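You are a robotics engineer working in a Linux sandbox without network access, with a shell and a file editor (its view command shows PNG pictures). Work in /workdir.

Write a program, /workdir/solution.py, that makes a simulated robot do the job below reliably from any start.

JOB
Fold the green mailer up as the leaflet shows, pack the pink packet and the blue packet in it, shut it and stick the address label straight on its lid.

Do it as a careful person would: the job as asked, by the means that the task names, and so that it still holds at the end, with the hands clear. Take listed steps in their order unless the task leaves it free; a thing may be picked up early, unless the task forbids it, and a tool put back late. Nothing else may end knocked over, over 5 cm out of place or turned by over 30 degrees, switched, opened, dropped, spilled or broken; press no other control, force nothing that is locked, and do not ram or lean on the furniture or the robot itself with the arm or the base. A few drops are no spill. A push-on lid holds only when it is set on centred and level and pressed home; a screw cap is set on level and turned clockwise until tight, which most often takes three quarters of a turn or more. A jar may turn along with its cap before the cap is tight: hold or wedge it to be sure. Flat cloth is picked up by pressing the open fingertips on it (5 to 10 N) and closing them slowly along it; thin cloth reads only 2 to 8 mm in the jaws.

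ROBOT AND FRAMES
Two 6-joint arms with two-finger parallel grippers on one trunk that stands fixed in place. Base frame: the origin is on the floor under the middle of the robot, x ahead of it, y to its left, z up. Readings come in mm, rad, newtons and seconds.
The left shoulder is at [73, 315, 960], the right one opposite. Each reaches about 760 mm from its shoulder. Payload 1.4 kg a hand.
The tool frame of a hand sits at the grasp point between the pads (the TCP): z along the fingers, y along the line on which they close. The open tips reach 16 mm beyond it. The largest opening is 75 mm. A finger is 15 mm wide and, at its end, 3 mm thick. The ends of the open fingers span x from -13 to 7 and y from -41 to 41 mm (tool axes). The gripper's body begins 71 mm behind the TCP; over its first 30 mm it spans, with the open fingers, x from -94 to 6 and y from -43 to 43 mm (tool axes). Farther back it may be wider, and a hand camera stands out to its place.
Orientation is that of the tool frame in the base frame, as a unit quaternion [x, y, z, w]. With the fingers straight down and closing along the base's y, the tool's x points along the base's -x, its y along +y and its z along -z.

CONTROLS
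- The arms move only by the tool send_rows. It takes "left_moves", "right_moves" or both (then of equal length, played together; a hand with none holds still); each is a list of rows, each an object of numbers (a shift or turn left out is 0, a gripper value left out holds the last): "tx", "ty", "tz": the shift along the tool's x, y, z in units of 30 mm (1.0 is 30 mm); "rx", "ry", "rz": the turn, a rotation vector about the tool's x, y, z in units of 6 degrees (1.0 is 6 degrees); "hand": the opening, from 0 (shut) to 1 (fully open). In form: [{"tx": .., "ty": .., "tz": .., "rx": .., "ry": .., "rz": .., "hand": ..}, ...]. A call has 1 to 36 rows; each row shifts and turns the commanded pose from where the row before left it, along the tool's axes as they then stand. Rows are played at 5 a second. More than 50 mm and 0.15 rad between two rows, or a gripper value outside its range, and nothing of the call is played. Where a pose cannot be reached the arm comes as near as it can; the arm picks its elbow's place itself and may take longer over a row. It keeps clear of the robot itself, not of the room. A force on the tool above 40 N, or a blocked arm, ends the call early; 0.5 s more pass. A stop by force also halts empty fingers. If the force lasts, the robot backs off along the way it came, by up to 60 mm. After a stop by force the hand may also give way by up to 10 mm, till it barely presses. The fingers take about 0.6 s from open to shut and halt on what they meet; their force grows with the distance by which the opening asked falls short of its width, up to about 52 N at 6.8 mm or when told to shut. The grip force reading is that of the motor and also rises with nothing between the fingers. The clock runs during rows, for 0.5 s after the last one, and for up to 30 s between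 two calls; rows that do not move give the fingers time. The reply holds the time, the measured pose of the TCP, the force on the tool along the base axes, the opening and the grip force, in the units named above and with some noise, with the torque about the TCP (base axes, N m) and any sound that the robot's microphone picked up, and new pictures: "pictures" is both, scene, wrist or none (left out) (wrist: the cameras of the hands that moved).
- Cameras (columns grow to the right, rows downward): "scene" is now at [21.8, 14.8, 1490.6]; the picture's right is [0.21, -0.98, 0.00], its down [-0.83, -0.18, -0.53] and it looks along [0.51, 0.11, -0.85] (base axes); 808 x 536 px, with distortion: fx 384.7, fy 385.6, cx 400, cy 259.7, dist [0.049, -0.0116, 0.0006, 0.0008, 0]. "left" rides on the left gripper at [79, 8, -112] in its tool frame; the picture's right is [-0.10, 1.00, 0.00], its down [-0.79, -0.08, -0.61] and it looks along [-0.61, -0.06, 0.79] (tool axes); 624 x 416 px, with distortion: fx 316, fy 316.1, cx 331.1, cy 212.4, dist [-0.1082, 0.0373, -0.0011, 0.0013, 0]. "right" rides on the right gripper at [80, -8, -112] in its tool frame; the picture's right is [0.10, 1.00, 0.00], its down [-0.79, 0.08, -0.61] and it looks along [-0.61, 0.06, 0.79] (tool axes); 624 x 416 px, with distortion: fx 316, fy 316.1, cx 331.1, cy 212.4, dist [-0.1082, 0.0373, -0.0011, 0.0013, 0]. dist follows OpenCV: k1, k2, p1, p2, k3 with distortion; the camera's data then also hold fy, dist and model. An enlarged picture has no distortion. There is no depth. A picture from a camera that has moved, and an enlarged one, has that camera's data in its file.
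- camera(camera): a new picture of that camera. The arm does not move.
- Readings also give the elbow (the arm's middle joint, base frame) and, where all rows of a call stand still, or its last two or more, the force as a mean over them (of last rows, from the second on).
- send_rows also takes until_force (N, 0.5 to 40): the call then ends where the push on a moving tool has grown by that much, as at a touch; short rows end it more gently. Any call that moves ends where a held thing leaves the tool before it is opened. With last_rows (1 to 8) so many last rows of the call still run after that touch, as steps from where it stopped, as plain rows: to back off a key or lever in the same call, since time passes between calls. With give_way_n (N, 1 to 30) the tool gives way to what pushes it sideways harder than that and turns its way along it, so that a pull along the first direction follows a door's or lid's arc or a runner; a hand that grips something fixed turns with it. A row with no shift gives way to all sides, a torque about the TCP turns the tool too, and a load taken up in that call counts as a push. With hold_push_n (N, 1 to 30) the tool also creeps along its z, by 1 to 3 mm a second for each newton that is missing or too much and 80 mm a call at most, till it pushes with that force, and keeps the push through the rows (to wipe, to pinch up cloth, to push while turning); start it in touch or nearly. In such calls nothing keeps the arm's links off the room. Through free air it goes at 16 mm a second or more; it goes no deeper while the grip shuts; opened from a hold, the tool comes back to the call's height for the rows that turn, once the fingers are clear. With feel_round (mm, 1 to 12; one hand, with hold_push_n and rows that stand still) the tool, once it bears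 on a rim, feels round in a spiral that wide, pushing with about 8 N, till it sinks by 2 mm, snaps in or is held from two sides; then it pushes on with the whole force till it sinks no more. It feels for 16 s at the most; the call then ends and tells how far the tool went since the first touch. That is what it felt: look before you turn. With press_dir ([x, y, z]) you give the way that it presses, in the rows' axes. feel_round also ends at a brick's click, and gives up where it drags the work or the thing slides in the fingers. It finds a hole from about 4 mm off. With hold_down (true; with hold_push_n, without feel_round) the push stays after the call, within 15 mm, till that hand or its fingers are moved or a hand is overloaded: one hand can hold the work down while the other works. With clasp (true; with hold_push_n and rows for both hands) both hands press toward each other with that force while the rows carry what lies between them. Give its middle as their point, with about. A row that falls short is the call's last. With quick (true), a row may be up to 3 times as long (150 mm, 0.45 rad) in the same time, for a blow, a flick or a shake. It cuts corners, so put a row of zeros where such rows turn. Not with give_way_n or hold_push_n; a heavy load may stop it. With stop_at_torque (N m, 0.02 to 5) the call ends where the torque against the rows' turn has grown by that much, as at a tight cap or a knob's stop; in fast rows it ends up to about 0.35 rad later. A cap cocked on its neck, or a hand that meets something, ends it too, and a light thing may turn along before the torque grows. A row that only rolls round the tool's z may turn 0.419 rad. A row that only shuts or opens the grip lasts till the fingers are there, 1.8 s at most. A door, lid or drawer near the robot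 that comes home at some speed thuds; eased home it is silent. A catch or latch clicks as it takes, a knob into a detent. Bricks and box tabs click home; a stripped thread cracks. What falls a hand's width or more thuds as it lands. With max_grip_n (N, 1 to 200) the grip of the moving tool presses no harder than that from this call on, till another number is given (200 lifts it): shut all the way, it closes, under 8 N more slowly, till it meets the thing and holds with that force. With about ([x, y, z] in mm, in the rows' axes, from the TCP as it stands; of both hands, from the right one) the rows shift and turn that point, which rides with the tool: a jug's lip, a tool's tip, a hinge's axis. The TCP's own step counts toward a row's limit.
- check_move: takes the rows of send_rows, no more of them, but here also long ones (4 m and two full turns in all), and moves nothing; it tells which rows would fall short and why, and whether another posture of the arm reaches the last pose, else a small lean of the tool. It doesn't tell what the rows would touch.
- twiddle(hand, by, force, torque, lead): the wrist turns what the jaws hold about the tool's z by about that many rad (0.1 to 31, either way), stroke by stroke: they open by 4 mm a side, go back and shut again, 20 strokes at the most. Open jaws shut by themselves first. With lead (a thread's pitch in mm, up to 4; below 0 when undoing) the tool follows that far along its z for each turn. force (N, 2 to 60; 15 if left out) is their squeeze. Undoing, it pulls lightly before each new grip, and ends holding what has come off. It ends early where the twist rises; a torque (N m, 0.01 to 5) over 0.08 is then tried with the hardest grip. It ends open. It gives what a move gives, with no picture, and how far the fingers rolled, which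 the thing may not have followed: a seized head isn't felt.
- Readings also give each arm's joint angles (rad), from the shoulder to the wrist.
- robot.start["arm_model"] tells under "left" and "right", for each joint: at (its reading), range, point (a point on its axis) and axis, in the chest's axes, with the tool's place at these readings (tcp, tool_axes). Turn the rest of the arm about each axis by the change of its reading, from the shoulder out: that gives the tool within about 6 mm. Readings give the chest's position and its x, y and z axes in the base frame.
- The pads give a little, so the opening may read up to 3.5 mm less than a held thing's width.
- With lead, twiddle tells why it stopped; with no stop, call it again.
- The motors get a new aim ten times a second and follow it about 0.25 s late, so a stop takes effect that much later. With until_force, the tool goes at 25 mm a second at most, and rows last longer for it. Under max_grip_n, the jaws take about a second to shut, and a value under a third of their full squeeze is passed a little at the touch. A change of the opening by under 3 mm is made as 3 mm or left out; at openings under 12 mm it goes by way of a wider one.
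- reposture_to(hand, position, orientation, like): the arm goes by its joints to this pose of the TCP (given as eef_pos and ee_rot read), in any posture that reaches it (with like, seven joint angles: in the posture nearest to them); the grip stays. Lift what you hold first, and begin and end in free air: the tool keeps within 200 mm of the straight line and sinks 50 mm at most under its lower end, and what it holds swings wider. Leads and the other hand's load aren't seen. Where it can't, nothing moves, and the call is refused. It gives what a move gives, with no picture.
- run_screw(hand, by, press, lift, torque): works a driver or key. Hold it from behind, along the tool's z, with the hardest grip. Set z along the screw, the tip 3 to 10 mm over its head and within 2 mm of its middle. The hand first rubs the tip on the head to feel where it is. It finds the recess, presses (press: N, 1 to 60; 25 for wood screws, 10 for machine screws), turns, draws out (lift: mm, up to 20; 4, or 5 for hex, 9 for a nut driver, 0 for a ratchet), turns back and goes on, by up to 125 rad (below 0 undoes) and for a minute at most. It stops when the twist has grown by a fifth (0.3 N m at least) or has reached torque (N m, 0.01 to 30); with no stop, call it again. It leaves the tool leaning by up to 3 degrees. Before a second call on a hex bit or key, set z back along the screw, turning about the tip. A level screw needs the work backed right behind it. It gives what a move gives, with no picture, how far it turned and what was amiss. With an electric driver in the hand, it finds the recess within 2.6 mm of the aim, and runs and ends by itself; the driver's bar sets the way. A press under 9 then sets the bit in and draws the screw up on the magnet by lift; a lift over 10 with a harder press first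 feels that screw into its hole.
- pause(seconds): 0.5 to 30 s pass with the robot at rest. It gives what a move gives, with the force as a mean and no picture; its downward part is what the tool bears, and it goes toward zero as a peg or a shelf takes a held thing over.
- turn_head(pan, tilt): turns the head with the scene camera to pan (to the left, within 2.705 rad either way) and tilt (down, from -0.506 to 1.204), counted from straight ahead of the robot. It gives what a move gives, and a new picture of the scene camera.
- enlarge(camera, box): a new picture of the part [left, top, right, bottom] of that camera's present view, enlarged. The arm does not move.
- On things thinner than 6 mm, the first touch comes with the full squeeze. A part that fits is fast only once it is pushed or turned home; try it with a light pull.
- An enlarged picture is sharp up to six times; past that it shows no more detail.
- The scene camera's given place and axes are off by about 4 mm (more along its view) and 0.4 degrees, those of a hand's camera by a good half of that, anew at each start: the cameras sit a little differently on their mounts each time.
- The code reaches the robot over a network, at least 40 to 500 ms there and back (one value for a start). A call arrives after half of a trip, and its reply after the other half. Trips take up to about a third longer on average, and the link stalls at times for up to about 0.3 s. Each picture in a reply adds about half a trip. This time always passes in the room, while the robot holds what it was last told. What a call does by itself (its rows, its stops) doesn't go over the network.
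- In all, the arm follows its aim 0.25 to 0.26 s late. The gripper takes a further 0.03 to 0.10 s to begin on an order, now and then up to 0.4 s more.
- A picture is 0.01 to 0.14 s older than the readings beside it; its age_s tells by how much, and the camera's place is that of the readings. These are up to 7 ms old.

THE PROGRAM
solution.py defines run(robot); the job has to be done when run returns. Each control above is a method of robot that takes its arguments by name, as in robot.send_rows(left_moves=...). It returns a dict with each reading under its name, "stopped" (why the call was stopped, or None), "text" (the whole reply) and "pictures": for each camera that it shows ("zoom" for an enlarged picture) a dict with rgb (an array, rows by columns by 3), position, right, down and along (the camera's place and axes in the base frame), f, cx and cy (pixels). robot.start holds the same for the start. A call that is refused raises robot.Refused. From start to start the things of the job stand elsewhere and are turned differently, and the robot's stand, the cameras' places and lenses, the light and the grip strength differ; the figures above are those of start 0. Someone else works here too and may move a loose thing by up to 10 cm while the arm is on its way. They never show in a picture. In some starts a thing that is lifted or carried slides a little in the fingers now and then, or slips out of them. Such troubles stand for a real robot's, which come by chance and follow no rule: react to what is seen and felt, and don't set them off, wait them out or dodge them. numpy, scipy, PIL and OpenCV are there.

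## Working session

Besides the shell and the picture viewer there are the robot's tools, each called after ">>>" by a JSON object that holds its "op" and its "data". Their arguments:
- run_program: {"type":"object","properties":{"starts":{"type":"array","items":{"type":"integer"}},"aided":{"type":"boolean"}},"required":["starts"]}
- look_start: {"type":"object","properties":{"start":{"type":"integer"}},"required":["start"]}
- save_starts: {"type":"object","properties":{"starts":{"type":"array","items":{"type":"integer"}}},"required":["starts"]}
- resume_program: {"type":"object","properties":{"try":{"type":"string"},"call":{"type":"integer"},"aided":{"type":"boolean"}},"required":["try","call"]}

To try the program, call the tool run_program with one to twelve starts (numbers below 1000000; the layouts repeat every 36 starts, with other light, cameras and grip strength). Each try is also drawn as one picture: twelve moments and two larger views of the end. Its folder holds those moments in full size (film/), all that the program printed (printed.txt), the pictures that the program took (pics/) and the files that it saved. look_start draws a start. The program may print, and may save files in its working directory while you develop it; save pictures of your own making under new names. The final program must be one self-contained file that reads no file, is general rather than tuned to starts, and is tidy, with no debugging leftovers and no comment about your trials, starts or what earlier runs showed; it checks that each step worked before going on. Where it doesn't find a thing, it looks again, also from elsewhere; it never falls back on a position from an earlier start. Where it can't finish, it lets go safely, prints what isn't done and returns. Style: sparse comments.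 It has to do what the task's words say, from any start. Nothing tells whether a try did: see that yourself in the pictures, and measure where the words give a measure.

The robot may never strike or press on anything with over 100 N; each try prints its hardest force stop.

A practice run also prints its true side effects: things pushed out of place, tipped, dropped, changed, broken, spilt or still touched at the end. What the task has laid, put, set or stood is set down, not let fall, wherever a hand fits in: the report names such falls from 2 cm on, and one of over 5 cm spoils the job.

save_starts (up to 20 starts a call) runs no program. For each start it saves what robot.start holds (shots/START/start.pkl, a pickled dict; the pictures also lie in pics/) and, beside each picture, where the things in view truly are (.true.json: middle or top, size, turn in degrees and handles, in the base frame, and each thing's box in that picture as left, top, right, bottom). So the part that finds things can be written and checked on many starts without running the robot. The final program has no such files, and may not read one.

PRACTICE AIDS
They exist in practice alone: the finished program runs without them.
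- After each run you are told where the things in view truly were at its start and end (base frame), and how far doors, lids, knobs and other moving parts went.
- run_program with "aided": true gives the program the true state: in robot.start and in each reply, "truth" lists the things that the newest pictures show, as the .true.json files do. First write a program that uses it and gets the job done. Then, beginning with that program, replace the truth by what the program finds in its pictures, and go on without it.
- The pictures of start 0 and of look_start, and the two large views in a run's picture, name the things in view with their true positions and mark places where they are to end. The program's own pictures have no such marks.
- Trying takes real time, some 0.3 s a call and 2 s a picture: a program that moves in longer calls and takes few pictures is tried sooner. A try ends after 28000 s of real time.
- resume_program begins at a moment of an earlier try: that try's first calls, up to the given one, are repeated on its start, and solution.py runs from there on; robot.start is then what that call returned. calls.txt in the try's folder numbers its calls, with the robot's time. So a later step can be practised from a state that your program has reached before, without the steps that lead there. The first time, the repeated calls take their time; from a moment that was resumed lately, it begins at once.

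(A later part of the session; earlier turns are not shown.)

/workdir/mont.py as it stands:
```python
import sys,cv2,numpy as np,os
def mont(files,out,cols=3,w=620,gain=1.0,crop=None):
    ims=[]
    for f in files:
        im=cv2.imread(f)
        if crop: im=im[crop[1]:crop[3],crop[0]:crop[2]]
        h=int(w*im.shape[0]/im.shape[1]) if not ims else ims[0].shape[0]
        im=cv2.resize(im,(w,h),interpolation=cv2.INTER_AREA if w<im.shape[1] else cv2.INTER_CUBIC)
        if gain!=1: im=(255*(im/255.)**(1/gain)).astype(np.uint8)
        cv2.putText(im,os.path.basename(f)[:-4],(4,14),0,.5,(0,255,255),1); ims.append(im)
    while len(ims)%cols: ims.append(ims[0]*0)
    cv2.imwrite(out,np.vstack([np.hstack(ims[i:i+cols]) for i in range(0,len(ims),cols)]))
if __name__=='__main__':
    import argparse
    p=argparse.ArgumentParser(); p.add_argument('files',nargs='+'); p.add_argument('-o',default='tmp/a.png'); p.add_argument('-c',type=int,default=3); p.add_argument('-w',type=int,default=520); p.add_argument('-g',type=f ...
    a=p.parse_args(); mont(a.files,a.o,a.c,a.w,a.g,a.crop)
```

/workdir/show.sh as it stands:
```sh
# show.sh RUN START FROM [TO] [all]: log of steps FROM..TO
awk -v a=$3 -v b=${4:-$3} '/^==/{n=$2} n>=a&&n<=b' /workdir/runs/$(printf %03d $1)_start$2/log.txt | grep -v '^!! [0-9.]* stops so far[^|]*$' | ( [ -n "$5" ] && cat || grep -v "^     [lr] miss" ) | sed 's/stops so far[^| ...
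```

```bash
cd /workdir && cat src/pack.py src/arrange.py
```

```text
FINGERTIP = [(0, -90, 90), (0, -20, 25), (0, -20, 20)]


def fingertip(arm, point, yaw=0.0, pitch=0.0, roll=0.0):
    """Shut fingers on a point, with the wrist right above it as far as the arm reaches."""
    out = point - arm.shoulder
    R = attitude(math.degrees(math.atan2(out[1], out[0])), pitch + np.interp(math.hypot(*out[:2]), [430, 650], [10, 50]), roll)
    return Touch(posed(R @ turn(UP, yaw), point), near=25)


def packet_grip(pose, pitch, opening=0.0):
    return Touch(pose @ posed(attitude(0, pitch), [6 * sin(pitch), 0, 5 * abs(sin(pitch)) - 4]), opening, on=("base", ("inner", -1), ("outer", -1)))


class Carrier(Surveyor):
    """Carries the packets."""

    def rake(self, colour):
        """Draw a packet that can't be gripped where it lies toward the open, with a fingertip on its far half."""
        start = self.loose[colour]
        arm = self.hand(-start[1, 3])
        goal = self.place[:2, 3] if self.in_box(start) else [400, arm.side * max(260, 240 + arm.side * self.place[1, 3])]
        way, length = unit([*goal - start[:2, 3], 0]), min(70, math.dist(goal, start[:2, 3]))
        top = apply(start, [22 * np.sign(-way @ start[:3, 0]), 0, 9])
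        ends = top, top + length * way
        self.furnish(colour)
        lean = self.plan(f"reach the {colour} packet", lambda *s: [self.stage({arm: fingertip(arm, point, *s)}) for point in ends], FINGERTIP)
        self.furnish()
        first, last = (fingertip(arm, point, *lean)._replace(force=pull * way - 4 * UP) for point, pull in zip(ends, (0, 2)))
        self.press({arm: first})
        self.glide({arm: last}, step=6)
        self.leave(arm, 40 * UP)
        self.rest(arm)

    def carry(self, colour, course, ranges, plan):
        """Take the packet low over the table and through the poses that course(*settings) gives, and set it down at the last."""
        start = self.find(colour)
        lift = 80 if self.in_box(start) else 26

        def touches(side, taken, laid, pitch, *settings):
            first = start @ frame(turn(UP, taken))
            poses = [first, shifted(first, lift * UP)] + [T @ frame(turn(UP, laid)) for T in course(*settings)]
            grips = [packet_grip(T, pitch, 52) for T in poses]
            ends = [grips[0]._replace(opening=68), grips[-1]._replace(opening=57)]
            return [backed(ends[0], -45 * ends[0].pose[:3, 2]), ends[0], *grips[1:], ends[1], backed(ends[1], -75 * ends[1].pose[:3, 2])]

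        def stages(side, *settings):
            return [self.stage({self.hand(side): touch}) for touch in touches(side, *settings)]

        def twist(way):
            side, taken, laid = way
            middle = [liked for liked, _, _ in ranges]
            return sum(abs(self.hand(side).solve(t.pose)[5]) for t in touches(*way, 0, *middle)[1::3]) + 3 * (side * start[1, 3] > 0)

        self.furnish(colour)
        ways = sorted(((side, taken, laid) for side in (-1, 1) for taken in (0, 180) for laid in (0, 180)), key=twist)[:3]
        try:
            settings = plan(f"carry the {colour} packet", stages, [(15, -35, 50)] + ranges, ways=ways)
        except NoRoom:
            self.rake(colour)
            raise
        arm, (above, around, *held, opened, clear) = self.hand(settings[0]), touches(*settings)
        self.furnish()
        self.rest(self.hand(arm.side))
        self.travel(arm, above)
        self.settle(arm, tries=2)
        view = self.hand_view(arm)
        seen, score = match(view, packet_clues(colour), start, range(-30, 31, 3), 40, 2)
        self.noted("hover", colour, view, seen, score)
        if score < 0.25 or gap(seen, start)[0] > 14:
            raise Failed(f"the {colour} packet was moved")
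        self.glide({arm: around}, step=8)
        self.hold(arm, 1, 0, max_grip_n=6)
        for i, touch in enumerate(held):
            if not 12 < arm.opening < 56:
                raise Failed(f"the {colour} packet is not in the fingers")
            try:
                self.glide({arm: touch._replace(opening=0)}, step=7 if touch is held[-1] else 15)
                if len(held) - i in (2, 3):
                    self.settle(arm, tries=3)
            except Failed:
                self.glide(*[{arm: passed._replace(opening=0)} for passed in [around, *held[:i]][::-1]], step=10)
                raise
        kept = arm.opening > 12
        self.snap("set", arm.name)
        self.noted("set", arm.miss())
        self.hold(arm, 2, opened.opening / WIDEST)
        self.glide({arm: clear}, step=10, max_grip_n=200)
        self.loose[colour] = course(*settings[4:])[-1]
        self.furnish()
        self.rest()
        self.find(colour)
        if not kept:
            raise Failed(f"the {colour} packet slipped from the fingers")

    def in_box(self, pose, width=88):
        return self.angles["inner", 1] > 80 and (np.abs(apply(inverse(self.place) @ pose, PACKET)[:, :2]) < [width, 66]).all()
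HOLDS = np.array([(u, v, CARD + 1) for u, v in symmetric([(112, -88), (155, 0), (112, 88), (102, 188)]) + [(0, -95), (0, 262)]])
LID_HOLDS = np.array([(-64, 10, 66), (64, 10, 66)])
MIDDLE = np.array([0.0, 55.0, 0.0])
FRONT = [(-88, -59, 0), (88, -59, 0)]
DETOUR = [(0, -70, 30), (0, -90, 90), (0, -30, 30)]
SPOT = [(0, -1, 70), (0, -190, 190), (0, -45, 45)]


def gripping(u, v, direction, camera=1):
    """Fingers flat on both faces of the unfolded blank, their tips at (u, v)."""
    return aimed([u, v, CARD / 2], [cos(direction), sin(direction), 0], [camera * sin(direction), -camera * cos(direction), 0])


def lying(x, y, yaw):
    return posed(turn(UP, yaw), [x, y, TABLE], MIDDLE)


def bearings(place):
    return np.r_[apply(place, MIDDLE)[:2], heading(place)]


def between(one, two, share):
    change = bearings(two) - bearings(one)
    return lying(*bearings(one) + share * np.r_[change[:2], (change[2] + 180) % 360 - 180])


def sweep(one, two):
    return np.linalg.norm(apply(one, HOLDS) - apply(two, HOLDS), axis=1).max()


class Arranger(Carrier):
    """Brings the mailer to where there is room to work on it."""

    def spot(self, beyond, y, yaw):
        """A place that far beyond the nearest one at which the mailer faces the robot and lies well on the table."""
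        place = frame(turn(UP, yaw - 90), [365, y, TABLE])
        return shifted(place, [beyond + max(0, 18 - self.on_table(apply(place, FRONT)).min()), 0, 0])

    def course(self, goal, leeway, begun):
        """The turn and the places by which the flat blank gets past the fixed things to about the goal. A begun turn is kept up."""
        self.furnish(*PACKETS)
        room, points, found = self.room, thinned(self.card(np.eye(4)), 12), []
        self.furnish()
        start, end = bearings(self.place), bearings(goal)
        for swing in np.array([0, -360]) + (end[2] - start[2]) % 360:
            legs = math.ceil(max(abs(swing) / 38, np.linalg.norm(end[:2] - start[:2]) / 130, 1))
            line = np.linspace(start, [*end[:2], start[2] + swing], legs + 1)

            def misfit(x):
                stops = line + np.r_[NONE, x].reshape(-1, 3)
                along = [lying(*p + share * (q - p)) for p, q in zip(stops, stops[1:]) for share in (0.12, 0.3, 0.48, 0.66, 0.84, 1)]
                lack = [np.r_[20 - room.distances(apply(place, points))[len(TRUNK.solids):], 95 - self.on_table(apply(place, MIDDLE))] for place in along]
                lack.append(18 - self.on_table(apply(along[-1], FRONT)))
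                uneven = np.diff(np.linalg.norm(np.diff(stops, axis=0) * [1, 1, 3.4], axis=1))
                return np.r_[np.maximum(np.concatenate(lack), 0), 0.12 * uneven, x * np.r_[[0.04, 0.04, 1] * (legs - 1), np.array([1.5, 0.7, 3]) / leeway]]

            if abs(swing - begun) < (120 if begun else 250):
                for nearer in (0, 25, 50):
                    fit = least_squares(misfit, np.tile([-nearer, 0.0, 0.0], legs), x_scale=30, max_nfev=25, ftol=0.01)
                    found.append((fit.cost + 20 * legs, swing, [lying(*stop) for stop in line[1:] + fit.x.reshape(-1, 3)]))
        self.noted("course", found)
        return min(found, key=lambda f: f[0])[1:]

    def clear_way(self, places):
        """Set aside the packets that lie where the blank will pass or where the hands will work."""
        swept = [self.card(between(p, q, share)) for p, q in zip([self.place, *places], places) for share in (0, 0.25, 0.5, 0.75, 1)]
        work = apply(places[-1], Chart((-225, -60), (226, 240), 15, 0).points.reshape(-1, 3))
        taken, corner = thinned(np.concatenate([*swept, work]), 10), inverse(self.table)
        for colour in sorted(self.loose.keys() & PACKETS, key=lambda name: -self.loose[name][1, 3]):
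            self.furnish(colour)
            room = self.room
            self.furnish()

            def free(pose):
                return (np.abs(apply(inverse(pose), taken)[:, :2]) - [41, 25]).max(1).min()

            def fitness(pose):
                edge = apply(pose, Shape(PACKET).points)
                near = min(room.distances(edge).min() - 10, self.on_table(edge).min(), pose[0, 3] - 285, 28)
                return min(free(pose), 60) + 3 * near - 0.05 * gap(pose, self.loose[colour])[0]

            if free(self.loose[colour]) < 12:
                grid = Chart((-570, -200), (-280, -60), 18, 9).points.reshape(-1, 3)
                aside = max((self.table @ frame(None, point) for point in grid), key=fitness)
                if free(aside) > free(self.loose[colour]) + 15:
                    self.carry(colour, lambda yaw: [aside @ frame(turn(UP, yaw), height * UP) for height in (26, -2)], [(0, -20, 20)], self.plan)

    def drag(self, goal):
        """Slide the mailer under two fingertips; the one that goes the farther presses the harder."""
        places = [between(self.place, goal, share) for share in np.linspace(0, 1, 11)]
        holds, spacing = (LID_HOLDS, 100) if self.angles["lid"] == 90 else (HOLDS, 230)
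        tracks = np.array([apply(place, holds) for place in places]).transpose(1, 0, 2)
        speeds = np.gradient(tracks, axis=1) + 1e-3

        def hands(k, one, two, *leans):
            out = {}
            for arm, i, lean in zip(self.arms, (one, two), (leans[:3], leans[3:])):
                push = np.clip(16 * np.linalg.norm(speeds[i]) / np.linalg.norm(speeds[[one, two]], axis=(1, 2)).max(), 6, 13)
                out[arm] = fingertip(arm, tracks[i, k], *lean)._replace(force=push * (0.5 * unit(speeds[i, k]) - UP))
            return out

        def still(touches, height, pressing=0):
            return {arm: backed(t, height * UP, force=t.force * UP * pressing) for arm, t in touches.items()}

        def stages(*settings):
            return [self.stage(hands(k, *settings), place=places[k]) for k in (0, 5, 10)] + [
                self.stage(still(hands(k, *settings), 0, 1), place=places[k]) for k in (0, 10)]

        def awkwardness(pair):
            reach = [np.linalg.norm((tracks[i] - arm.shoulder)[:, :2], axis=1) for i, arm in zip(pair, self.arms)]
            return np.abs(np.subtract(reach, 350)).max(1).sum() + 2 * max(0, 290 - tracks[pair, :, 0].min())

        usable = [i for i, track in enumerate(tracks) if self.on_table(track).min() > 15 and (holds[i, 1] >= 0 or self.angles["front"] < 4)]
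        pairs = sorted(((i, j) for i in usable for j in usable if np.linalg.norm(holds[i] - holds[j]) > spacing), key=awkwardness)
        settings = self.plan("slide the blank", stages, FINGERTIP * 2, ways=pairs[:3])
        steps = [hands(k, *settings) for k in range(len(places))]
        for arm, touch in still(steps[0], 30).items():
            self.travel(arm, touch)
        self.glance()
        self.glide(still(steps[0], 0), still(steps[0], 0, 0.5), still(steps[0], 0, 1), *steps,
                   still(steps[-1], 0, 1), still(steps[-1], 0, 0.5), still(steps[-1], 0), still(steps[-1], 50))
        self.place = between(self.place, goal, 0.85)
        self.rest()
        self.look()

    def loosened(self):
        """The place close by at which the mailer lies the most clear of what it may have caught on."""
        places = [shifted(self.place, [30 * cos(way), 30 * sin(way), 0]) for way in range(0, 360, 20)]
        return max(places, key=lambda place: min(*self.room.distances(self.card(place))[len(TRUNK.solids):], self.on_table(apply(place, MIDDLE)) - 60))

    def arrange(self, goal, leeway=3):
        swing = 0
        for _ in range(12):
            swing, places = self.course(goal, leeway, swing)
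            self.clear_way(places)
            distance, angle = gap(self.place, places[-1])
            if distance < 5 + 2.5 * leeway and angle < 0.09:
                return
            before = self.place
            try:
                self.drag(places[0])
            except NoRoom:
                self.drag(between(self.place, places[0], 0.45))
            if sweep(before, self.place) < 0.2 * sweep(before, places[0]):
                self.drag(self.loosened())
        raise Failed("the blank does not slide into place")

    def lay_out(self):
        """Turn the blank to face the robot and touch it with each hand, which tells how far the fingertips stand from their camera."""
        self.furnish(*PACKETS)
        _, spot = self.best(lambda *s: [self.stage({}, place=self.spot(*s))], [(12, -1, 70), SPOT[1], (5, -45, 45)], [(0, -140, 0)])
        self.arrange(self.spot(*spot))
        for arm in self.arms:
            self.touch_base(arm)
            self.glance()
            self.contacts.append((arm, arm.loaded))
            self.leave(arm, 40 * UP)
            self.rest(arm)
        self.adjust()

    def touch_base(self, arm):
        self.press({arm: fingertip(arm, apply(self.place, [-60 * arm.side, 0, CARD]))._replace(force=-6 * UP)})

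    def front_grip(self, place, angles, u, slant, side=1):
        pose = place @ panel_pose("front", {**self.angles, **angles}) @ gripping(side * u, -82, 90 + side * slant, side)
        return Touch(pose, at=apply(inverse(pose) @ place, [side * u, -59, 0]), on=("front", ("front ear", side)))

    def grasp(self, arm, touch, away, opening=40, check=None):
        self.approach(arm, backed(touch, NONE, opening=opening), away, check)
        self.hold(arm, 1, 0, max_grip_n=200)
        if not 1.0 < arm.opening < 5.0:
            raise Failed(f"the {arm.name} hand did not get hold of the card")

    def slid(self, goal, side, u, slant, *detour):
        places = [lying(*bearings(between(self.place, goal, share)) + sin(180 * share) * np.array(detour or 0)) for share in np.linspace(0, 1, 5)]
        return [self.stage({self.hand(side): self.front_grip(place, {}, u, slant, side)}, place=place) for place in places]

    def slide(self, goal, side, *grip):
        arm, (first, *later) = self.hand(side), self.slid(goal, side, *grip)
        self.grasp(arm, first.hands[arm], 60 * UP, 30, self.glance)
        self.glide(*[stage.hands for stage in later])
        self.settle(arm)
        self.place = goal

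    def bring(self, goal):
        """Move the mailer: under the fingertips while it is flat or shut, else by its front wall."""
        if self.angles["front"] < 60 or self.angles["lid"] == 90:
            return self.arrange(goal, 1)
        side, *grip = self.plan("move the box", partial(self.slid, goal), [(0, -40, 40), (0, -25, 40), *DETOUR], ways=[(1,), (-1,)])
        self.slide(goal, side, *grip)
        self.leave(self.hand(side), 65 * UP, 24)
        self.rest()
        self.look()

    def prepare(self, what, make, ranges, others=(), ways=((),)):
        """Plan a step, after moving the mailer if there is more room for the step elsewhere."""
        def elsewhere(*settings):
            self.place = self.spot(*settings[-3:])
            stages, self.place = [self.stage({}), *make(*settings[:-3])], here
            return stages

        here, (least, settings) = self.place, self.best(make, ranges, others, ways)
        if least < 1:
            guesses = [(*guess, 0, y, 0) for y in (110, -110) for guess in ([liked for liked, _, _ in ranges], *others)]
            better, moved = self.best(elsewhere, ranges + SPOT, [(*settings[-len(ranges):], 0, here[1, 3], heading(here) + 90), *guesses], ways)
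            self.noted("elsewhere", what, least, better, moved[-3:])
            if better > max(least + 3, -4):
                self.bring(self.spot(*moved[-3:]))
                least, settings = self.best(make, ranges, [moved[-3 - len(ranges):-3]], ways)
        return self.approved(what, make, least, settings)
```

```bash
cd /workdir && W=240 sh show.sh 92 56 4 7; ls runs/092_start56 | head -80 | tr '\n' ' '
```

```text
== 4 raise the front wall | call 163 t 330.4 real 366 cpu 13
  plan raise the front wall [43, 11, 37, -25, 40, 14, 105] {}
  glance s058 275 7 [386, 37, 740] -81 true [391, 34, 741] -81 front=11
* s059 front [391, 34, 741] -81 Lfe=-69 Rfe=-69 front=159 open [0.0, 32.0]
  look s060 428 0 [387, 36, 740] -80 true [392, 33, 742] -81 Lfe=-41 Rfe=-41
== 5 raise the back wall | call 198 t 398.5 real 465 cpu 15
  plan raise the back wall [-5, 34, 7, 100, 28, 7, 28, 185, 15] {'left joints': (5, 6)}
  plan break the back crease [40, 10, 74] {}
  glance s061 305 17 [387, 36, 740] -80 true [392, 33, 742] -81 Lfe=-41 Rfe=-41 front=95
* s062 broken [414, 36, 788] -80 tilt 51 Lfe=-41 Lo=3 Rfe=-41 back=51 front=55 open [0.0, 2.5]
* s063 lifted [263, 46, 893] -73 tilt 52 Lfe=-41 Rfe=-41 back=21 front=66 open [0.0, 2.5]
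FAILED the left hand did not get hold of the card
* s064 failed [380, 29, 741] -78 Lfe=-41 back=18 open [0.0, 24.5]
  look s065 239 156 [396, 38, 740] -78 true [383, 29, 760] -78 tilt 18 Lfe=-41 Rfe=-41(-31)
  look s066 235 159 [396, 38, 740] -78 true [383, 29, 760] -78 tilt 18 Lfe=-41 Rfe=-41(-31)
  look s067 255 173 [398, 28, 740] -78 true [383, 29, 760] -78 tilt 18 Lfe=-41(-28) back=18(87) front=90(112)
  look s068 196 65 [398, 29, 740] -77 true [383, 29, 760] -78 tilt 18 Lfe=-41(-28) Rfe=-41 back=18(-9) front=90(112)
== 6 raise the back wall | call 256 t 501.2 real 650 cpu 25
  plan raise the back wall [-5, 33, 3, 91, 30, 2, 29, 185, 15] {'left joints': (4, 6), 'card table': (6, 9)}
  plan break the back crease [40, 15, 58] {'card table': (6, 1)}
  glance s069 176 33 [391, 28, 740] -78 true [382, 29, 756] -78 tilt 14 Lfe=-41(-29) Rbe=1(-17) Rfe=-41 back=18(-6) front=90(106)
FAILED the right hand did not get hold of the card
* s070 failed [381, 29, 752] -78 tilt 10 Lfe=-41 Rfe=-41 back=18 open [74.8, 0.0]
  look s071 253 171 [397, 29, 740] -78 true [383, 29, 760] -78 tilt 18 Lfe=-41(-29)
  look s072 255 171 [397, 29, 740] -78 true [383, 29, 760] -78 tilt 18 Lfe=-41(-29)
  look s073 255 175 [397, 28, 740] -78 true [383, 29, 760] -78 tilt 18 Lfe=-41(-29) back=18(87) front=90(112)
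  look s074 205 67 [396, 29, 740] -78 true [383, 29, 760] -78 tilt 18 Lfe=-41(-28) Rfe=-41 back=18(-9) front=90(112)
== 7 raise the back wall | call 278 t 542.7 real 714 cpu 35
  plan raise the back wall [-5, 33, 2, 100, 27, 2, 29, 185, 15] {'left joints': (4, 6), 'card table': (5, 9)}
  plan break the back crease [40, 16, 57] {'card table': (5, 0)}
  glance s075 182 32 [389, 29, 740] -78 true [381, 29, 755] -79 tilt 13 Lfe=-41(-30) Rbe=1(-17) Rfe=-41 back=18(-5) front=89(105)
FAILED the right hand did not get hold of the card
* s076 failed [379, 29, 750] -79 tilt 8 Lfe=-41 Rfe=-41 back=18 open [74.8, 0.0]
  look s077 223 169 [394, 37, 740] -79 true [382, 30, 760] -79 tilt 18 Lfe=-41
  look s078 224 170 [394, 37, 740] -79 true [382, 30, 760] -79 tilt 18 Lfe=-41
  look s079 223 171 [394, 37, 740] -79 true [382, 30, 760] -79 tilt 18 Lfe=-41 back=18(-6) front=89(111)
  look s080 194 69 [395, 30, 740] -78 true [382, 30, 760] -79 tilt 18 Lfe=-41(-27) Rfe=-41 back=18(-9) front=89(110)
calls.txt ck_0.pkl ck_1.pkl ck_2.pkl ck_3.pkl ck_4.pkl ck_5.pkl ck_6.pkl ck_7.pkl ck_8.pkl ck_9.pkl film film.png log.txt pics printed.txt s000_look.jpg s001_find.jpg s002_find.jpg s003_find.jpg s004_sighting.jpg s005_sighting.jpg s006_sighting.jpg s007_sighting.jpg s008_sighting.jpg s009_sighting.jpg s010_sighting.jpg s011_sighting.jpg s012_sighting.jpg s013_sighting.jpg s014_sighting.jpg s015_sighting.jpg s016_sighting.jpg s017_sighting.jpg s018_sighting.jpg s019_sighting.jpg s020_sighting.jpg s021_sighting.jpg s022_sighting.jpg s023_sighting.jpg s024_sighting.jpg s025_sighting.jpg s026_sighting.jpg s027_look.jpg s028_look.jpg s029_find.jpg s030_find.jpg s031_find.jpg s032_look.jpg s033_find.jpg s034_hover.jpg s035_set.jpg s036_find.jpg s037_find.jpg s038_hover.jpg s039_set.jpg s040_find.jpg s041_glance.jpg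 s042_look.jpg s043_glance.jpg s044_look.jpg s045_glance.jpg s046_glance.jpg s047_look.jpg s048_glance.jpg s049_nudged.jpg s050_shut.jpg s051_tipped.jpg s052_look.jpg s053_glance.jpg s054_nudged.jpg s055_shut.jpg s056_tipped.jpg s057_look.jpg s058_glance.jpg s059_front.jpg s060_look.jpg s061_glance.jpg s062_broken.jpg s063_lifted.jpg 
```

```bash
cd /workdir && D=runs/092_start56; python3 mont.py $D/s062* $D/s063* $D/s064* $D/s065* $D/s069* $D/s070* -c 3 -w 600; grep -h "raise the back wall \[" runs/09[012]_*/log.txt; grep -h "lifted" runs/09[012]_*/log.txt | cut -c1-110
```

```text
  plan raise the back wall [-5, 28, 4, 60, 28, 17, 23, 188, 14] {'left table': (6, 5)}
  plan raise the back wall [-5, 30, 17, 82, 24, 10, 28, 186, 15] {'left table': (6, 5), 'left joints': (4, 6)}
  plan raise the back wall [-5, 32, 15, 89, 30, 9, 29, 185, 15] {'left joints': (6, 6)}
  plan raise the back wall [-5, 31, 11, 74, 24, 9, 28, 186, 15] {'left joints': (5, 6)}
  plan raise the back wall [-5, 26, -4, 28, 25, 6, 23, 191, 12] {'left table': (5, 5)}
  plan raise the back wall [-5, 31, 11, 87, 28, 11, 27, 186, 15] {'left joints': (6, 6)}
  plan raise the back wall [-3, 16, 17, 12, 15, 15, 30, 185, 15] {'card table': (-25, 5)}
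  plan raise the back wall [-3, 15, 19, -2, 18, 10, 30, 186, 15] {'card table': (-25, 5), 'left table': (6, 5)}
  plan raise the back wall [8, 19, 15, 71, 25, 0, 36, 186, 15] {'card table': (-25, 5)}
  plan raise the back wall [1, 19, 16, 52, 20, 15, 27, 186, 14] {'card table': (-25, 5), 'left table': (6, 5), 'left joints': (6, 6)}
  plan raise the back wall [-5, 29, -4, 50, 25, 16, 20, 187, 15] {}
  plan raise the back wall [-5, 31, 18, 96, 26, 10, 29, 184, 16] {'left joints': (3, 6)}
  plan raise the back wall [-5, 33, 3, 77, 25, 13, 26, 186, 15] {'left table': (6, 5), 'left joints': (5, 6)}
  plan raise the back wall [-5, 34, 15, 99, 30, 7, 30, 184, 16] {'left joints': (5, 6)}
  plan raise the back wall [-5, 29, 3, 63, 27, 12, 26, 188, 14] {'left table': (6, 5), 'left joints': (6, 6)}
  plan raise the back wall [-5, 28, 6, 63, 24, 10, 26, 187, 14] {'left table': (6, 5), 'left joints': (5, 6)}
  plan raise the back wall [-4, 29, 4, 81, 26, 9, 29, 187, 14] {'left table': (6, 5), 'left joints': (6, 6)}
  plan raise the back wall [-5, 25, 39, 100, 30, 50, 12, 184, 15] {'left table': (5, 5), 'left room': (2, 6)}
  plan raise the back wall [-5, 33, 13, 98, 25, 4, 32, 183, 16] {'left joints': (5, 6)}
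  plan raise the back wall [-5, 32, 12, 99, 23, 3, 31, 185, 15] {'left joints': (6, 6)}
  plan raise the back wall [-5, 32, 7, 96, 26, 9, 27, 186, 15] {'left joints': (5, 6)}
  plan raise the back wall [-5, 33, 7, 98, 28, 11, 28, 186, 15] {'left joints': (4, 6)}
  plan raise the back wall [-5, 32, 15, 100, 26, 7, 30, 184, 15] {'left table': (5, 5), 'left joints': (1, 6)}
  plan raise the back wall [-5, 31, 20, 72, 25, 8, 31, 184, 15] {'left table': (6, 5), 'left joints': (2, 6)}
  plan raise the back wall [-4, 25, -8, 52, 25, 4, 24, 190, 12] {'left table': (5, 5)}
  plan raise the back wall [-5, 29, 5, 69, 24, 9, 26, 186, 15] {'left table': (6, 5), 'left joints': (4, 6)}
  plan raise the back wall [-5, 24, 26, 100, 28, 50, 4, 189, 13] {'left table': (5, 5)}
  plan raise the back wall [-4, 26, 14, 100, 29, 35, 11, 185, 15] {'left trunk': (1, 5), 'left table': (5, 5)}
  plan raise the back wall [-4, 26, 15, 100, 29, 37, 10, 185, 17] {'left trunk': (3, 5)}
  plan raise the back wall [-5, 27, 19, 100, 30, 47, 5, 189, 13] {'left table': (5, 5)}
  plan raise the back wall [-5, 24, 26, 100, 28, 50, 4, 190, 12] {'left table': (5, 5)}
  plan raise the back wall [-5, 30, 15, 78, 22, 12, 30, 187, 14] {'left table': (6, 5), 'left joints': (5, 6)}
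  plan raise the back wall [-5, 32, 10, 99, 26, 9, 28, 185, 15] {'left joints': (4, 6)}
  plan raise the back wall [-5, 31, 5, 60, 25, 6, 27, 186, 15] {'left joints': (4, 6)}
  plan raise the back wall [-5, 34, 2, 97, 26, 8, 28, 186, 15] {'left joints': (4, 6)}
  plan raise the back wall [-5, 35, 12, 88, 26, 12, 28, 184, 15] {'left joints': (5, 6)}
  plan raise the back wall [-5, 25, -1, 45, 30, 17, 18, 191, 12] {'left table': (5, 5)}
  plan raise the back wall [-5, 32, 13, 64, 23, 6, 31, 185, 15] {}
  plan raise the back wall [-5, 34, 7, 100, 28, 7, 28, 185, 15] {'left joints': (5, 6)}
  plan raise the back wall [-5, 33, 3, 91, 30, 2, 29, 185, 15] {'left joints': (4, 6), 'card table': (6, 9)}
  plan raise the back wall [-5, 33, 2, 100, 27, 2, 29, 185, 15] {'left joints': (4, 6), 'card table': (5, 9)}
  plan raise the back wall [-5, 32, 4, 89, 28, 5, 28, 185, 15] {'left joints': (4, 6), 'card table': (6, 9)}
  plan raise the back wall [-5, 33, 5, 87, 30, 6, 28, 185, 15] {'left joints': (4, 6), 'card table': (6, 9)}
  plan raise the back wall [-5, 32, 16, 89, 29, 9, 30, 185, 15] {'left joints': (4, 6)}
  plan raise the back wall [-5, 29, 14, 91, 26, 5, 28, 186, 15] {}
  plan raise the back wall [-5, 25, 36, 100, 30, 49, 12, 185, 15] {'left table': (5, 5), 'left room': (5, 6)}
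* s050 lifted [307, -100, 883] -86 tilt 50 Lfe=-36 Rfe=-36 back=23 front=61 open [0.0, 2.1]
* s051 lifted [292, 23, 890] -72 tilt 52 Lfe=-39 Rfe=-39 back=24 front=65 open [0.0, 2.2]
* s055 lifted [306, 23, 894] -73 tilt 53 Lfe=-39 Rfe=-39 back=23 front=61 open [0.0, 2.2]
* s062 lifted [286, -20, 896] -79 tilt 56 Lfe=-37 Rfe=-37 back=26 front=62 open [0.0, 2.0]
* s055 lifted [316, -130, 875] -85 tilt 47 Lfe=-41 Rfe=-41 back=23 front=64 open [0.0, 2.2]
* s059 lifted [297, 7, 894] -77 tilt 53 Lfe=-39 Rfe=-39 back=23 front=62 open [0.0, 2.1]
* s058 lifted [304, -59, 890] -84 tilt 52 Lfe=-40 Rfe=-40 back=24 front=64 open [0.0, 2.1]
* s054 lifted [262, 42, 896] -71 tilt 55 Lfe=-41 Rfe=-41 back=24 front=62 open [0.0, 1.9]
* s065 lifted [279, -70, 897] -88 tilt 56 Lfe=-39 Rfe=-39 back=25 front=63 open [0.0, 2.1]
* s048 lifted [252, 32, 899] -73 tilt 55 Lfe=-41 Rfe=-41 back=23 front=62 open [0.0, 2.1]
* s052 lifted [303, -76, 890] -85 tilt 51 Lfe=-41 Rfe=-41 back=22 front=63 open [0.0, 2.0]
* s047 lifted [297, -71, 884] -82 tilt 50 Lfe=-40 Rfe=-40 back=23 front=65 open [0.0, 2.0]
* s060 lifted [285, -82, 887] -91 tilt 51 Lfe=-40 Rfe=-40 back=23 front=64 open [0.0, 2.1]
* s059 lifted [233, -39, 862] -60 tilt 52 Lfe=-41 Rfe=-41 back=33 front=58 open [0.0, 2.2]
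* s075 lifted [235, 55, 902] -72 tilt 59 Lfe=-40 Rfe=-40 back=28 front=60 open [0.0, 2.1]
* s057 lifted [267, 24, 892] -71 tilt 55 Lfe=-40 Rfe=-40 back=27 front=65 open [0.0, 2.0]
* s048 lifted [244, -35, 897] -82 tilt 54 Lfe=-40 Rfe=-40 back=22 front=64 open [0.0, 2.2]
* s060 lifted [260, -32, 904] -86 tilt 56 Lfe=-39 Rfe=-39 back=23 front=62 open [0.0, 1.9]
* s050 lifted [286, 47, 897] -73 tilt 54 Lfe=-40 Rfe=-40 back=23 front=64 open [0.0, 2.1]
* s102 lifted [285, 10, 893] -75 tilt 53 Lfe=-42 Rfe=-42 back=24 front=65 open [0.0, 2.2]
* s055 lifted [336, -101, 875] -85 tilt 48 Lfe=-42 Rfe=-42 back=24 front=64 open [0.0, 2.1]
* s058 lifted [299, -45, 888] -84 tilt 51 Lfe=-40 Rfe=-40 back=23 front=66 open [0.0, 2.1]
* s052 lifted [242, -132, 867] -60 tilt 48 Lfe=-41 Rfe=-41 back=27 front=58 open [0.0, 2.0]
* s080 lifted [235, -125, 880] -69 tilt 49 Lfe=-33 Rfe=-40 back=24 front=60 open [0.0, 2.0]
* s087 lifted [242, -128, 880] -65 tilt 49 Lfe=-33 Rfe=-40 back=23 front=59 open [0.0, 2.0]
* s048 lifted [245, -127, 872] -61 tilt 46 Lfe=-35 Rfe=-35 back=23 front=61 open [0.0, 2.0]
* s057 lifted [285, -23, 891] -83 tilt 54 Lfe=-41 Rfe=-41 back=26 front=66 open [0.0, 2.1]
* s054 lifted [269, -39, 898] -83 tilt 55 Lfe=-40 Rfe=-40 back=24 front=63 open [0.0, 2.0]
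* s050 lifted [300, 0, 894] -77 tilt 53 Lfe=-40 Rfe=-40 back=24 front=64 open [0.0, 2.1]
* s050 lifted [258, -7, 902] -85 tilt 56 Lfe=-42 Rfe=-42 back=24 front=64 open [0.0, 2.1]
* s056 lifted [270, -1, 904] -81 tilt 57 Lfe=-41 Rfe=-41 back=23 front=64 open [0.0, 2.1]
* s073 lifted [315, -119, 872] -80 tilt 48 Lfe=-41 Rfe=-41 back=25 front=58 open [0.0, 2.0]
* s107 lifted [281, 42, 895] -75 tilt 55 Lfe=-40 Rfe=-40 back=26 front=64 open [0.0, 2.3]
* s063 lifted [263, 46, 893] -73 tilt 52 Lfe=-41 Rfe=-41 back=21 front=66 open [0.0, 2.5]
* s055 lifted [285, 32, 897] -73 tilt 54 Lfe=-42 Rfe=-42 back=24 front=61 open [0.0, 1.9]
* s065 lifted [258, 56, 888] -66 tilt 52 Lfe=-39 Rfe=-39 back=25 front=62 open [0.0, 2.0]
* s058 lifted [249, -16, 871] -57 tilt 50 Lfe=-39 Rfe=-39 back=28 front=56 open [0.0, 2.0]
```

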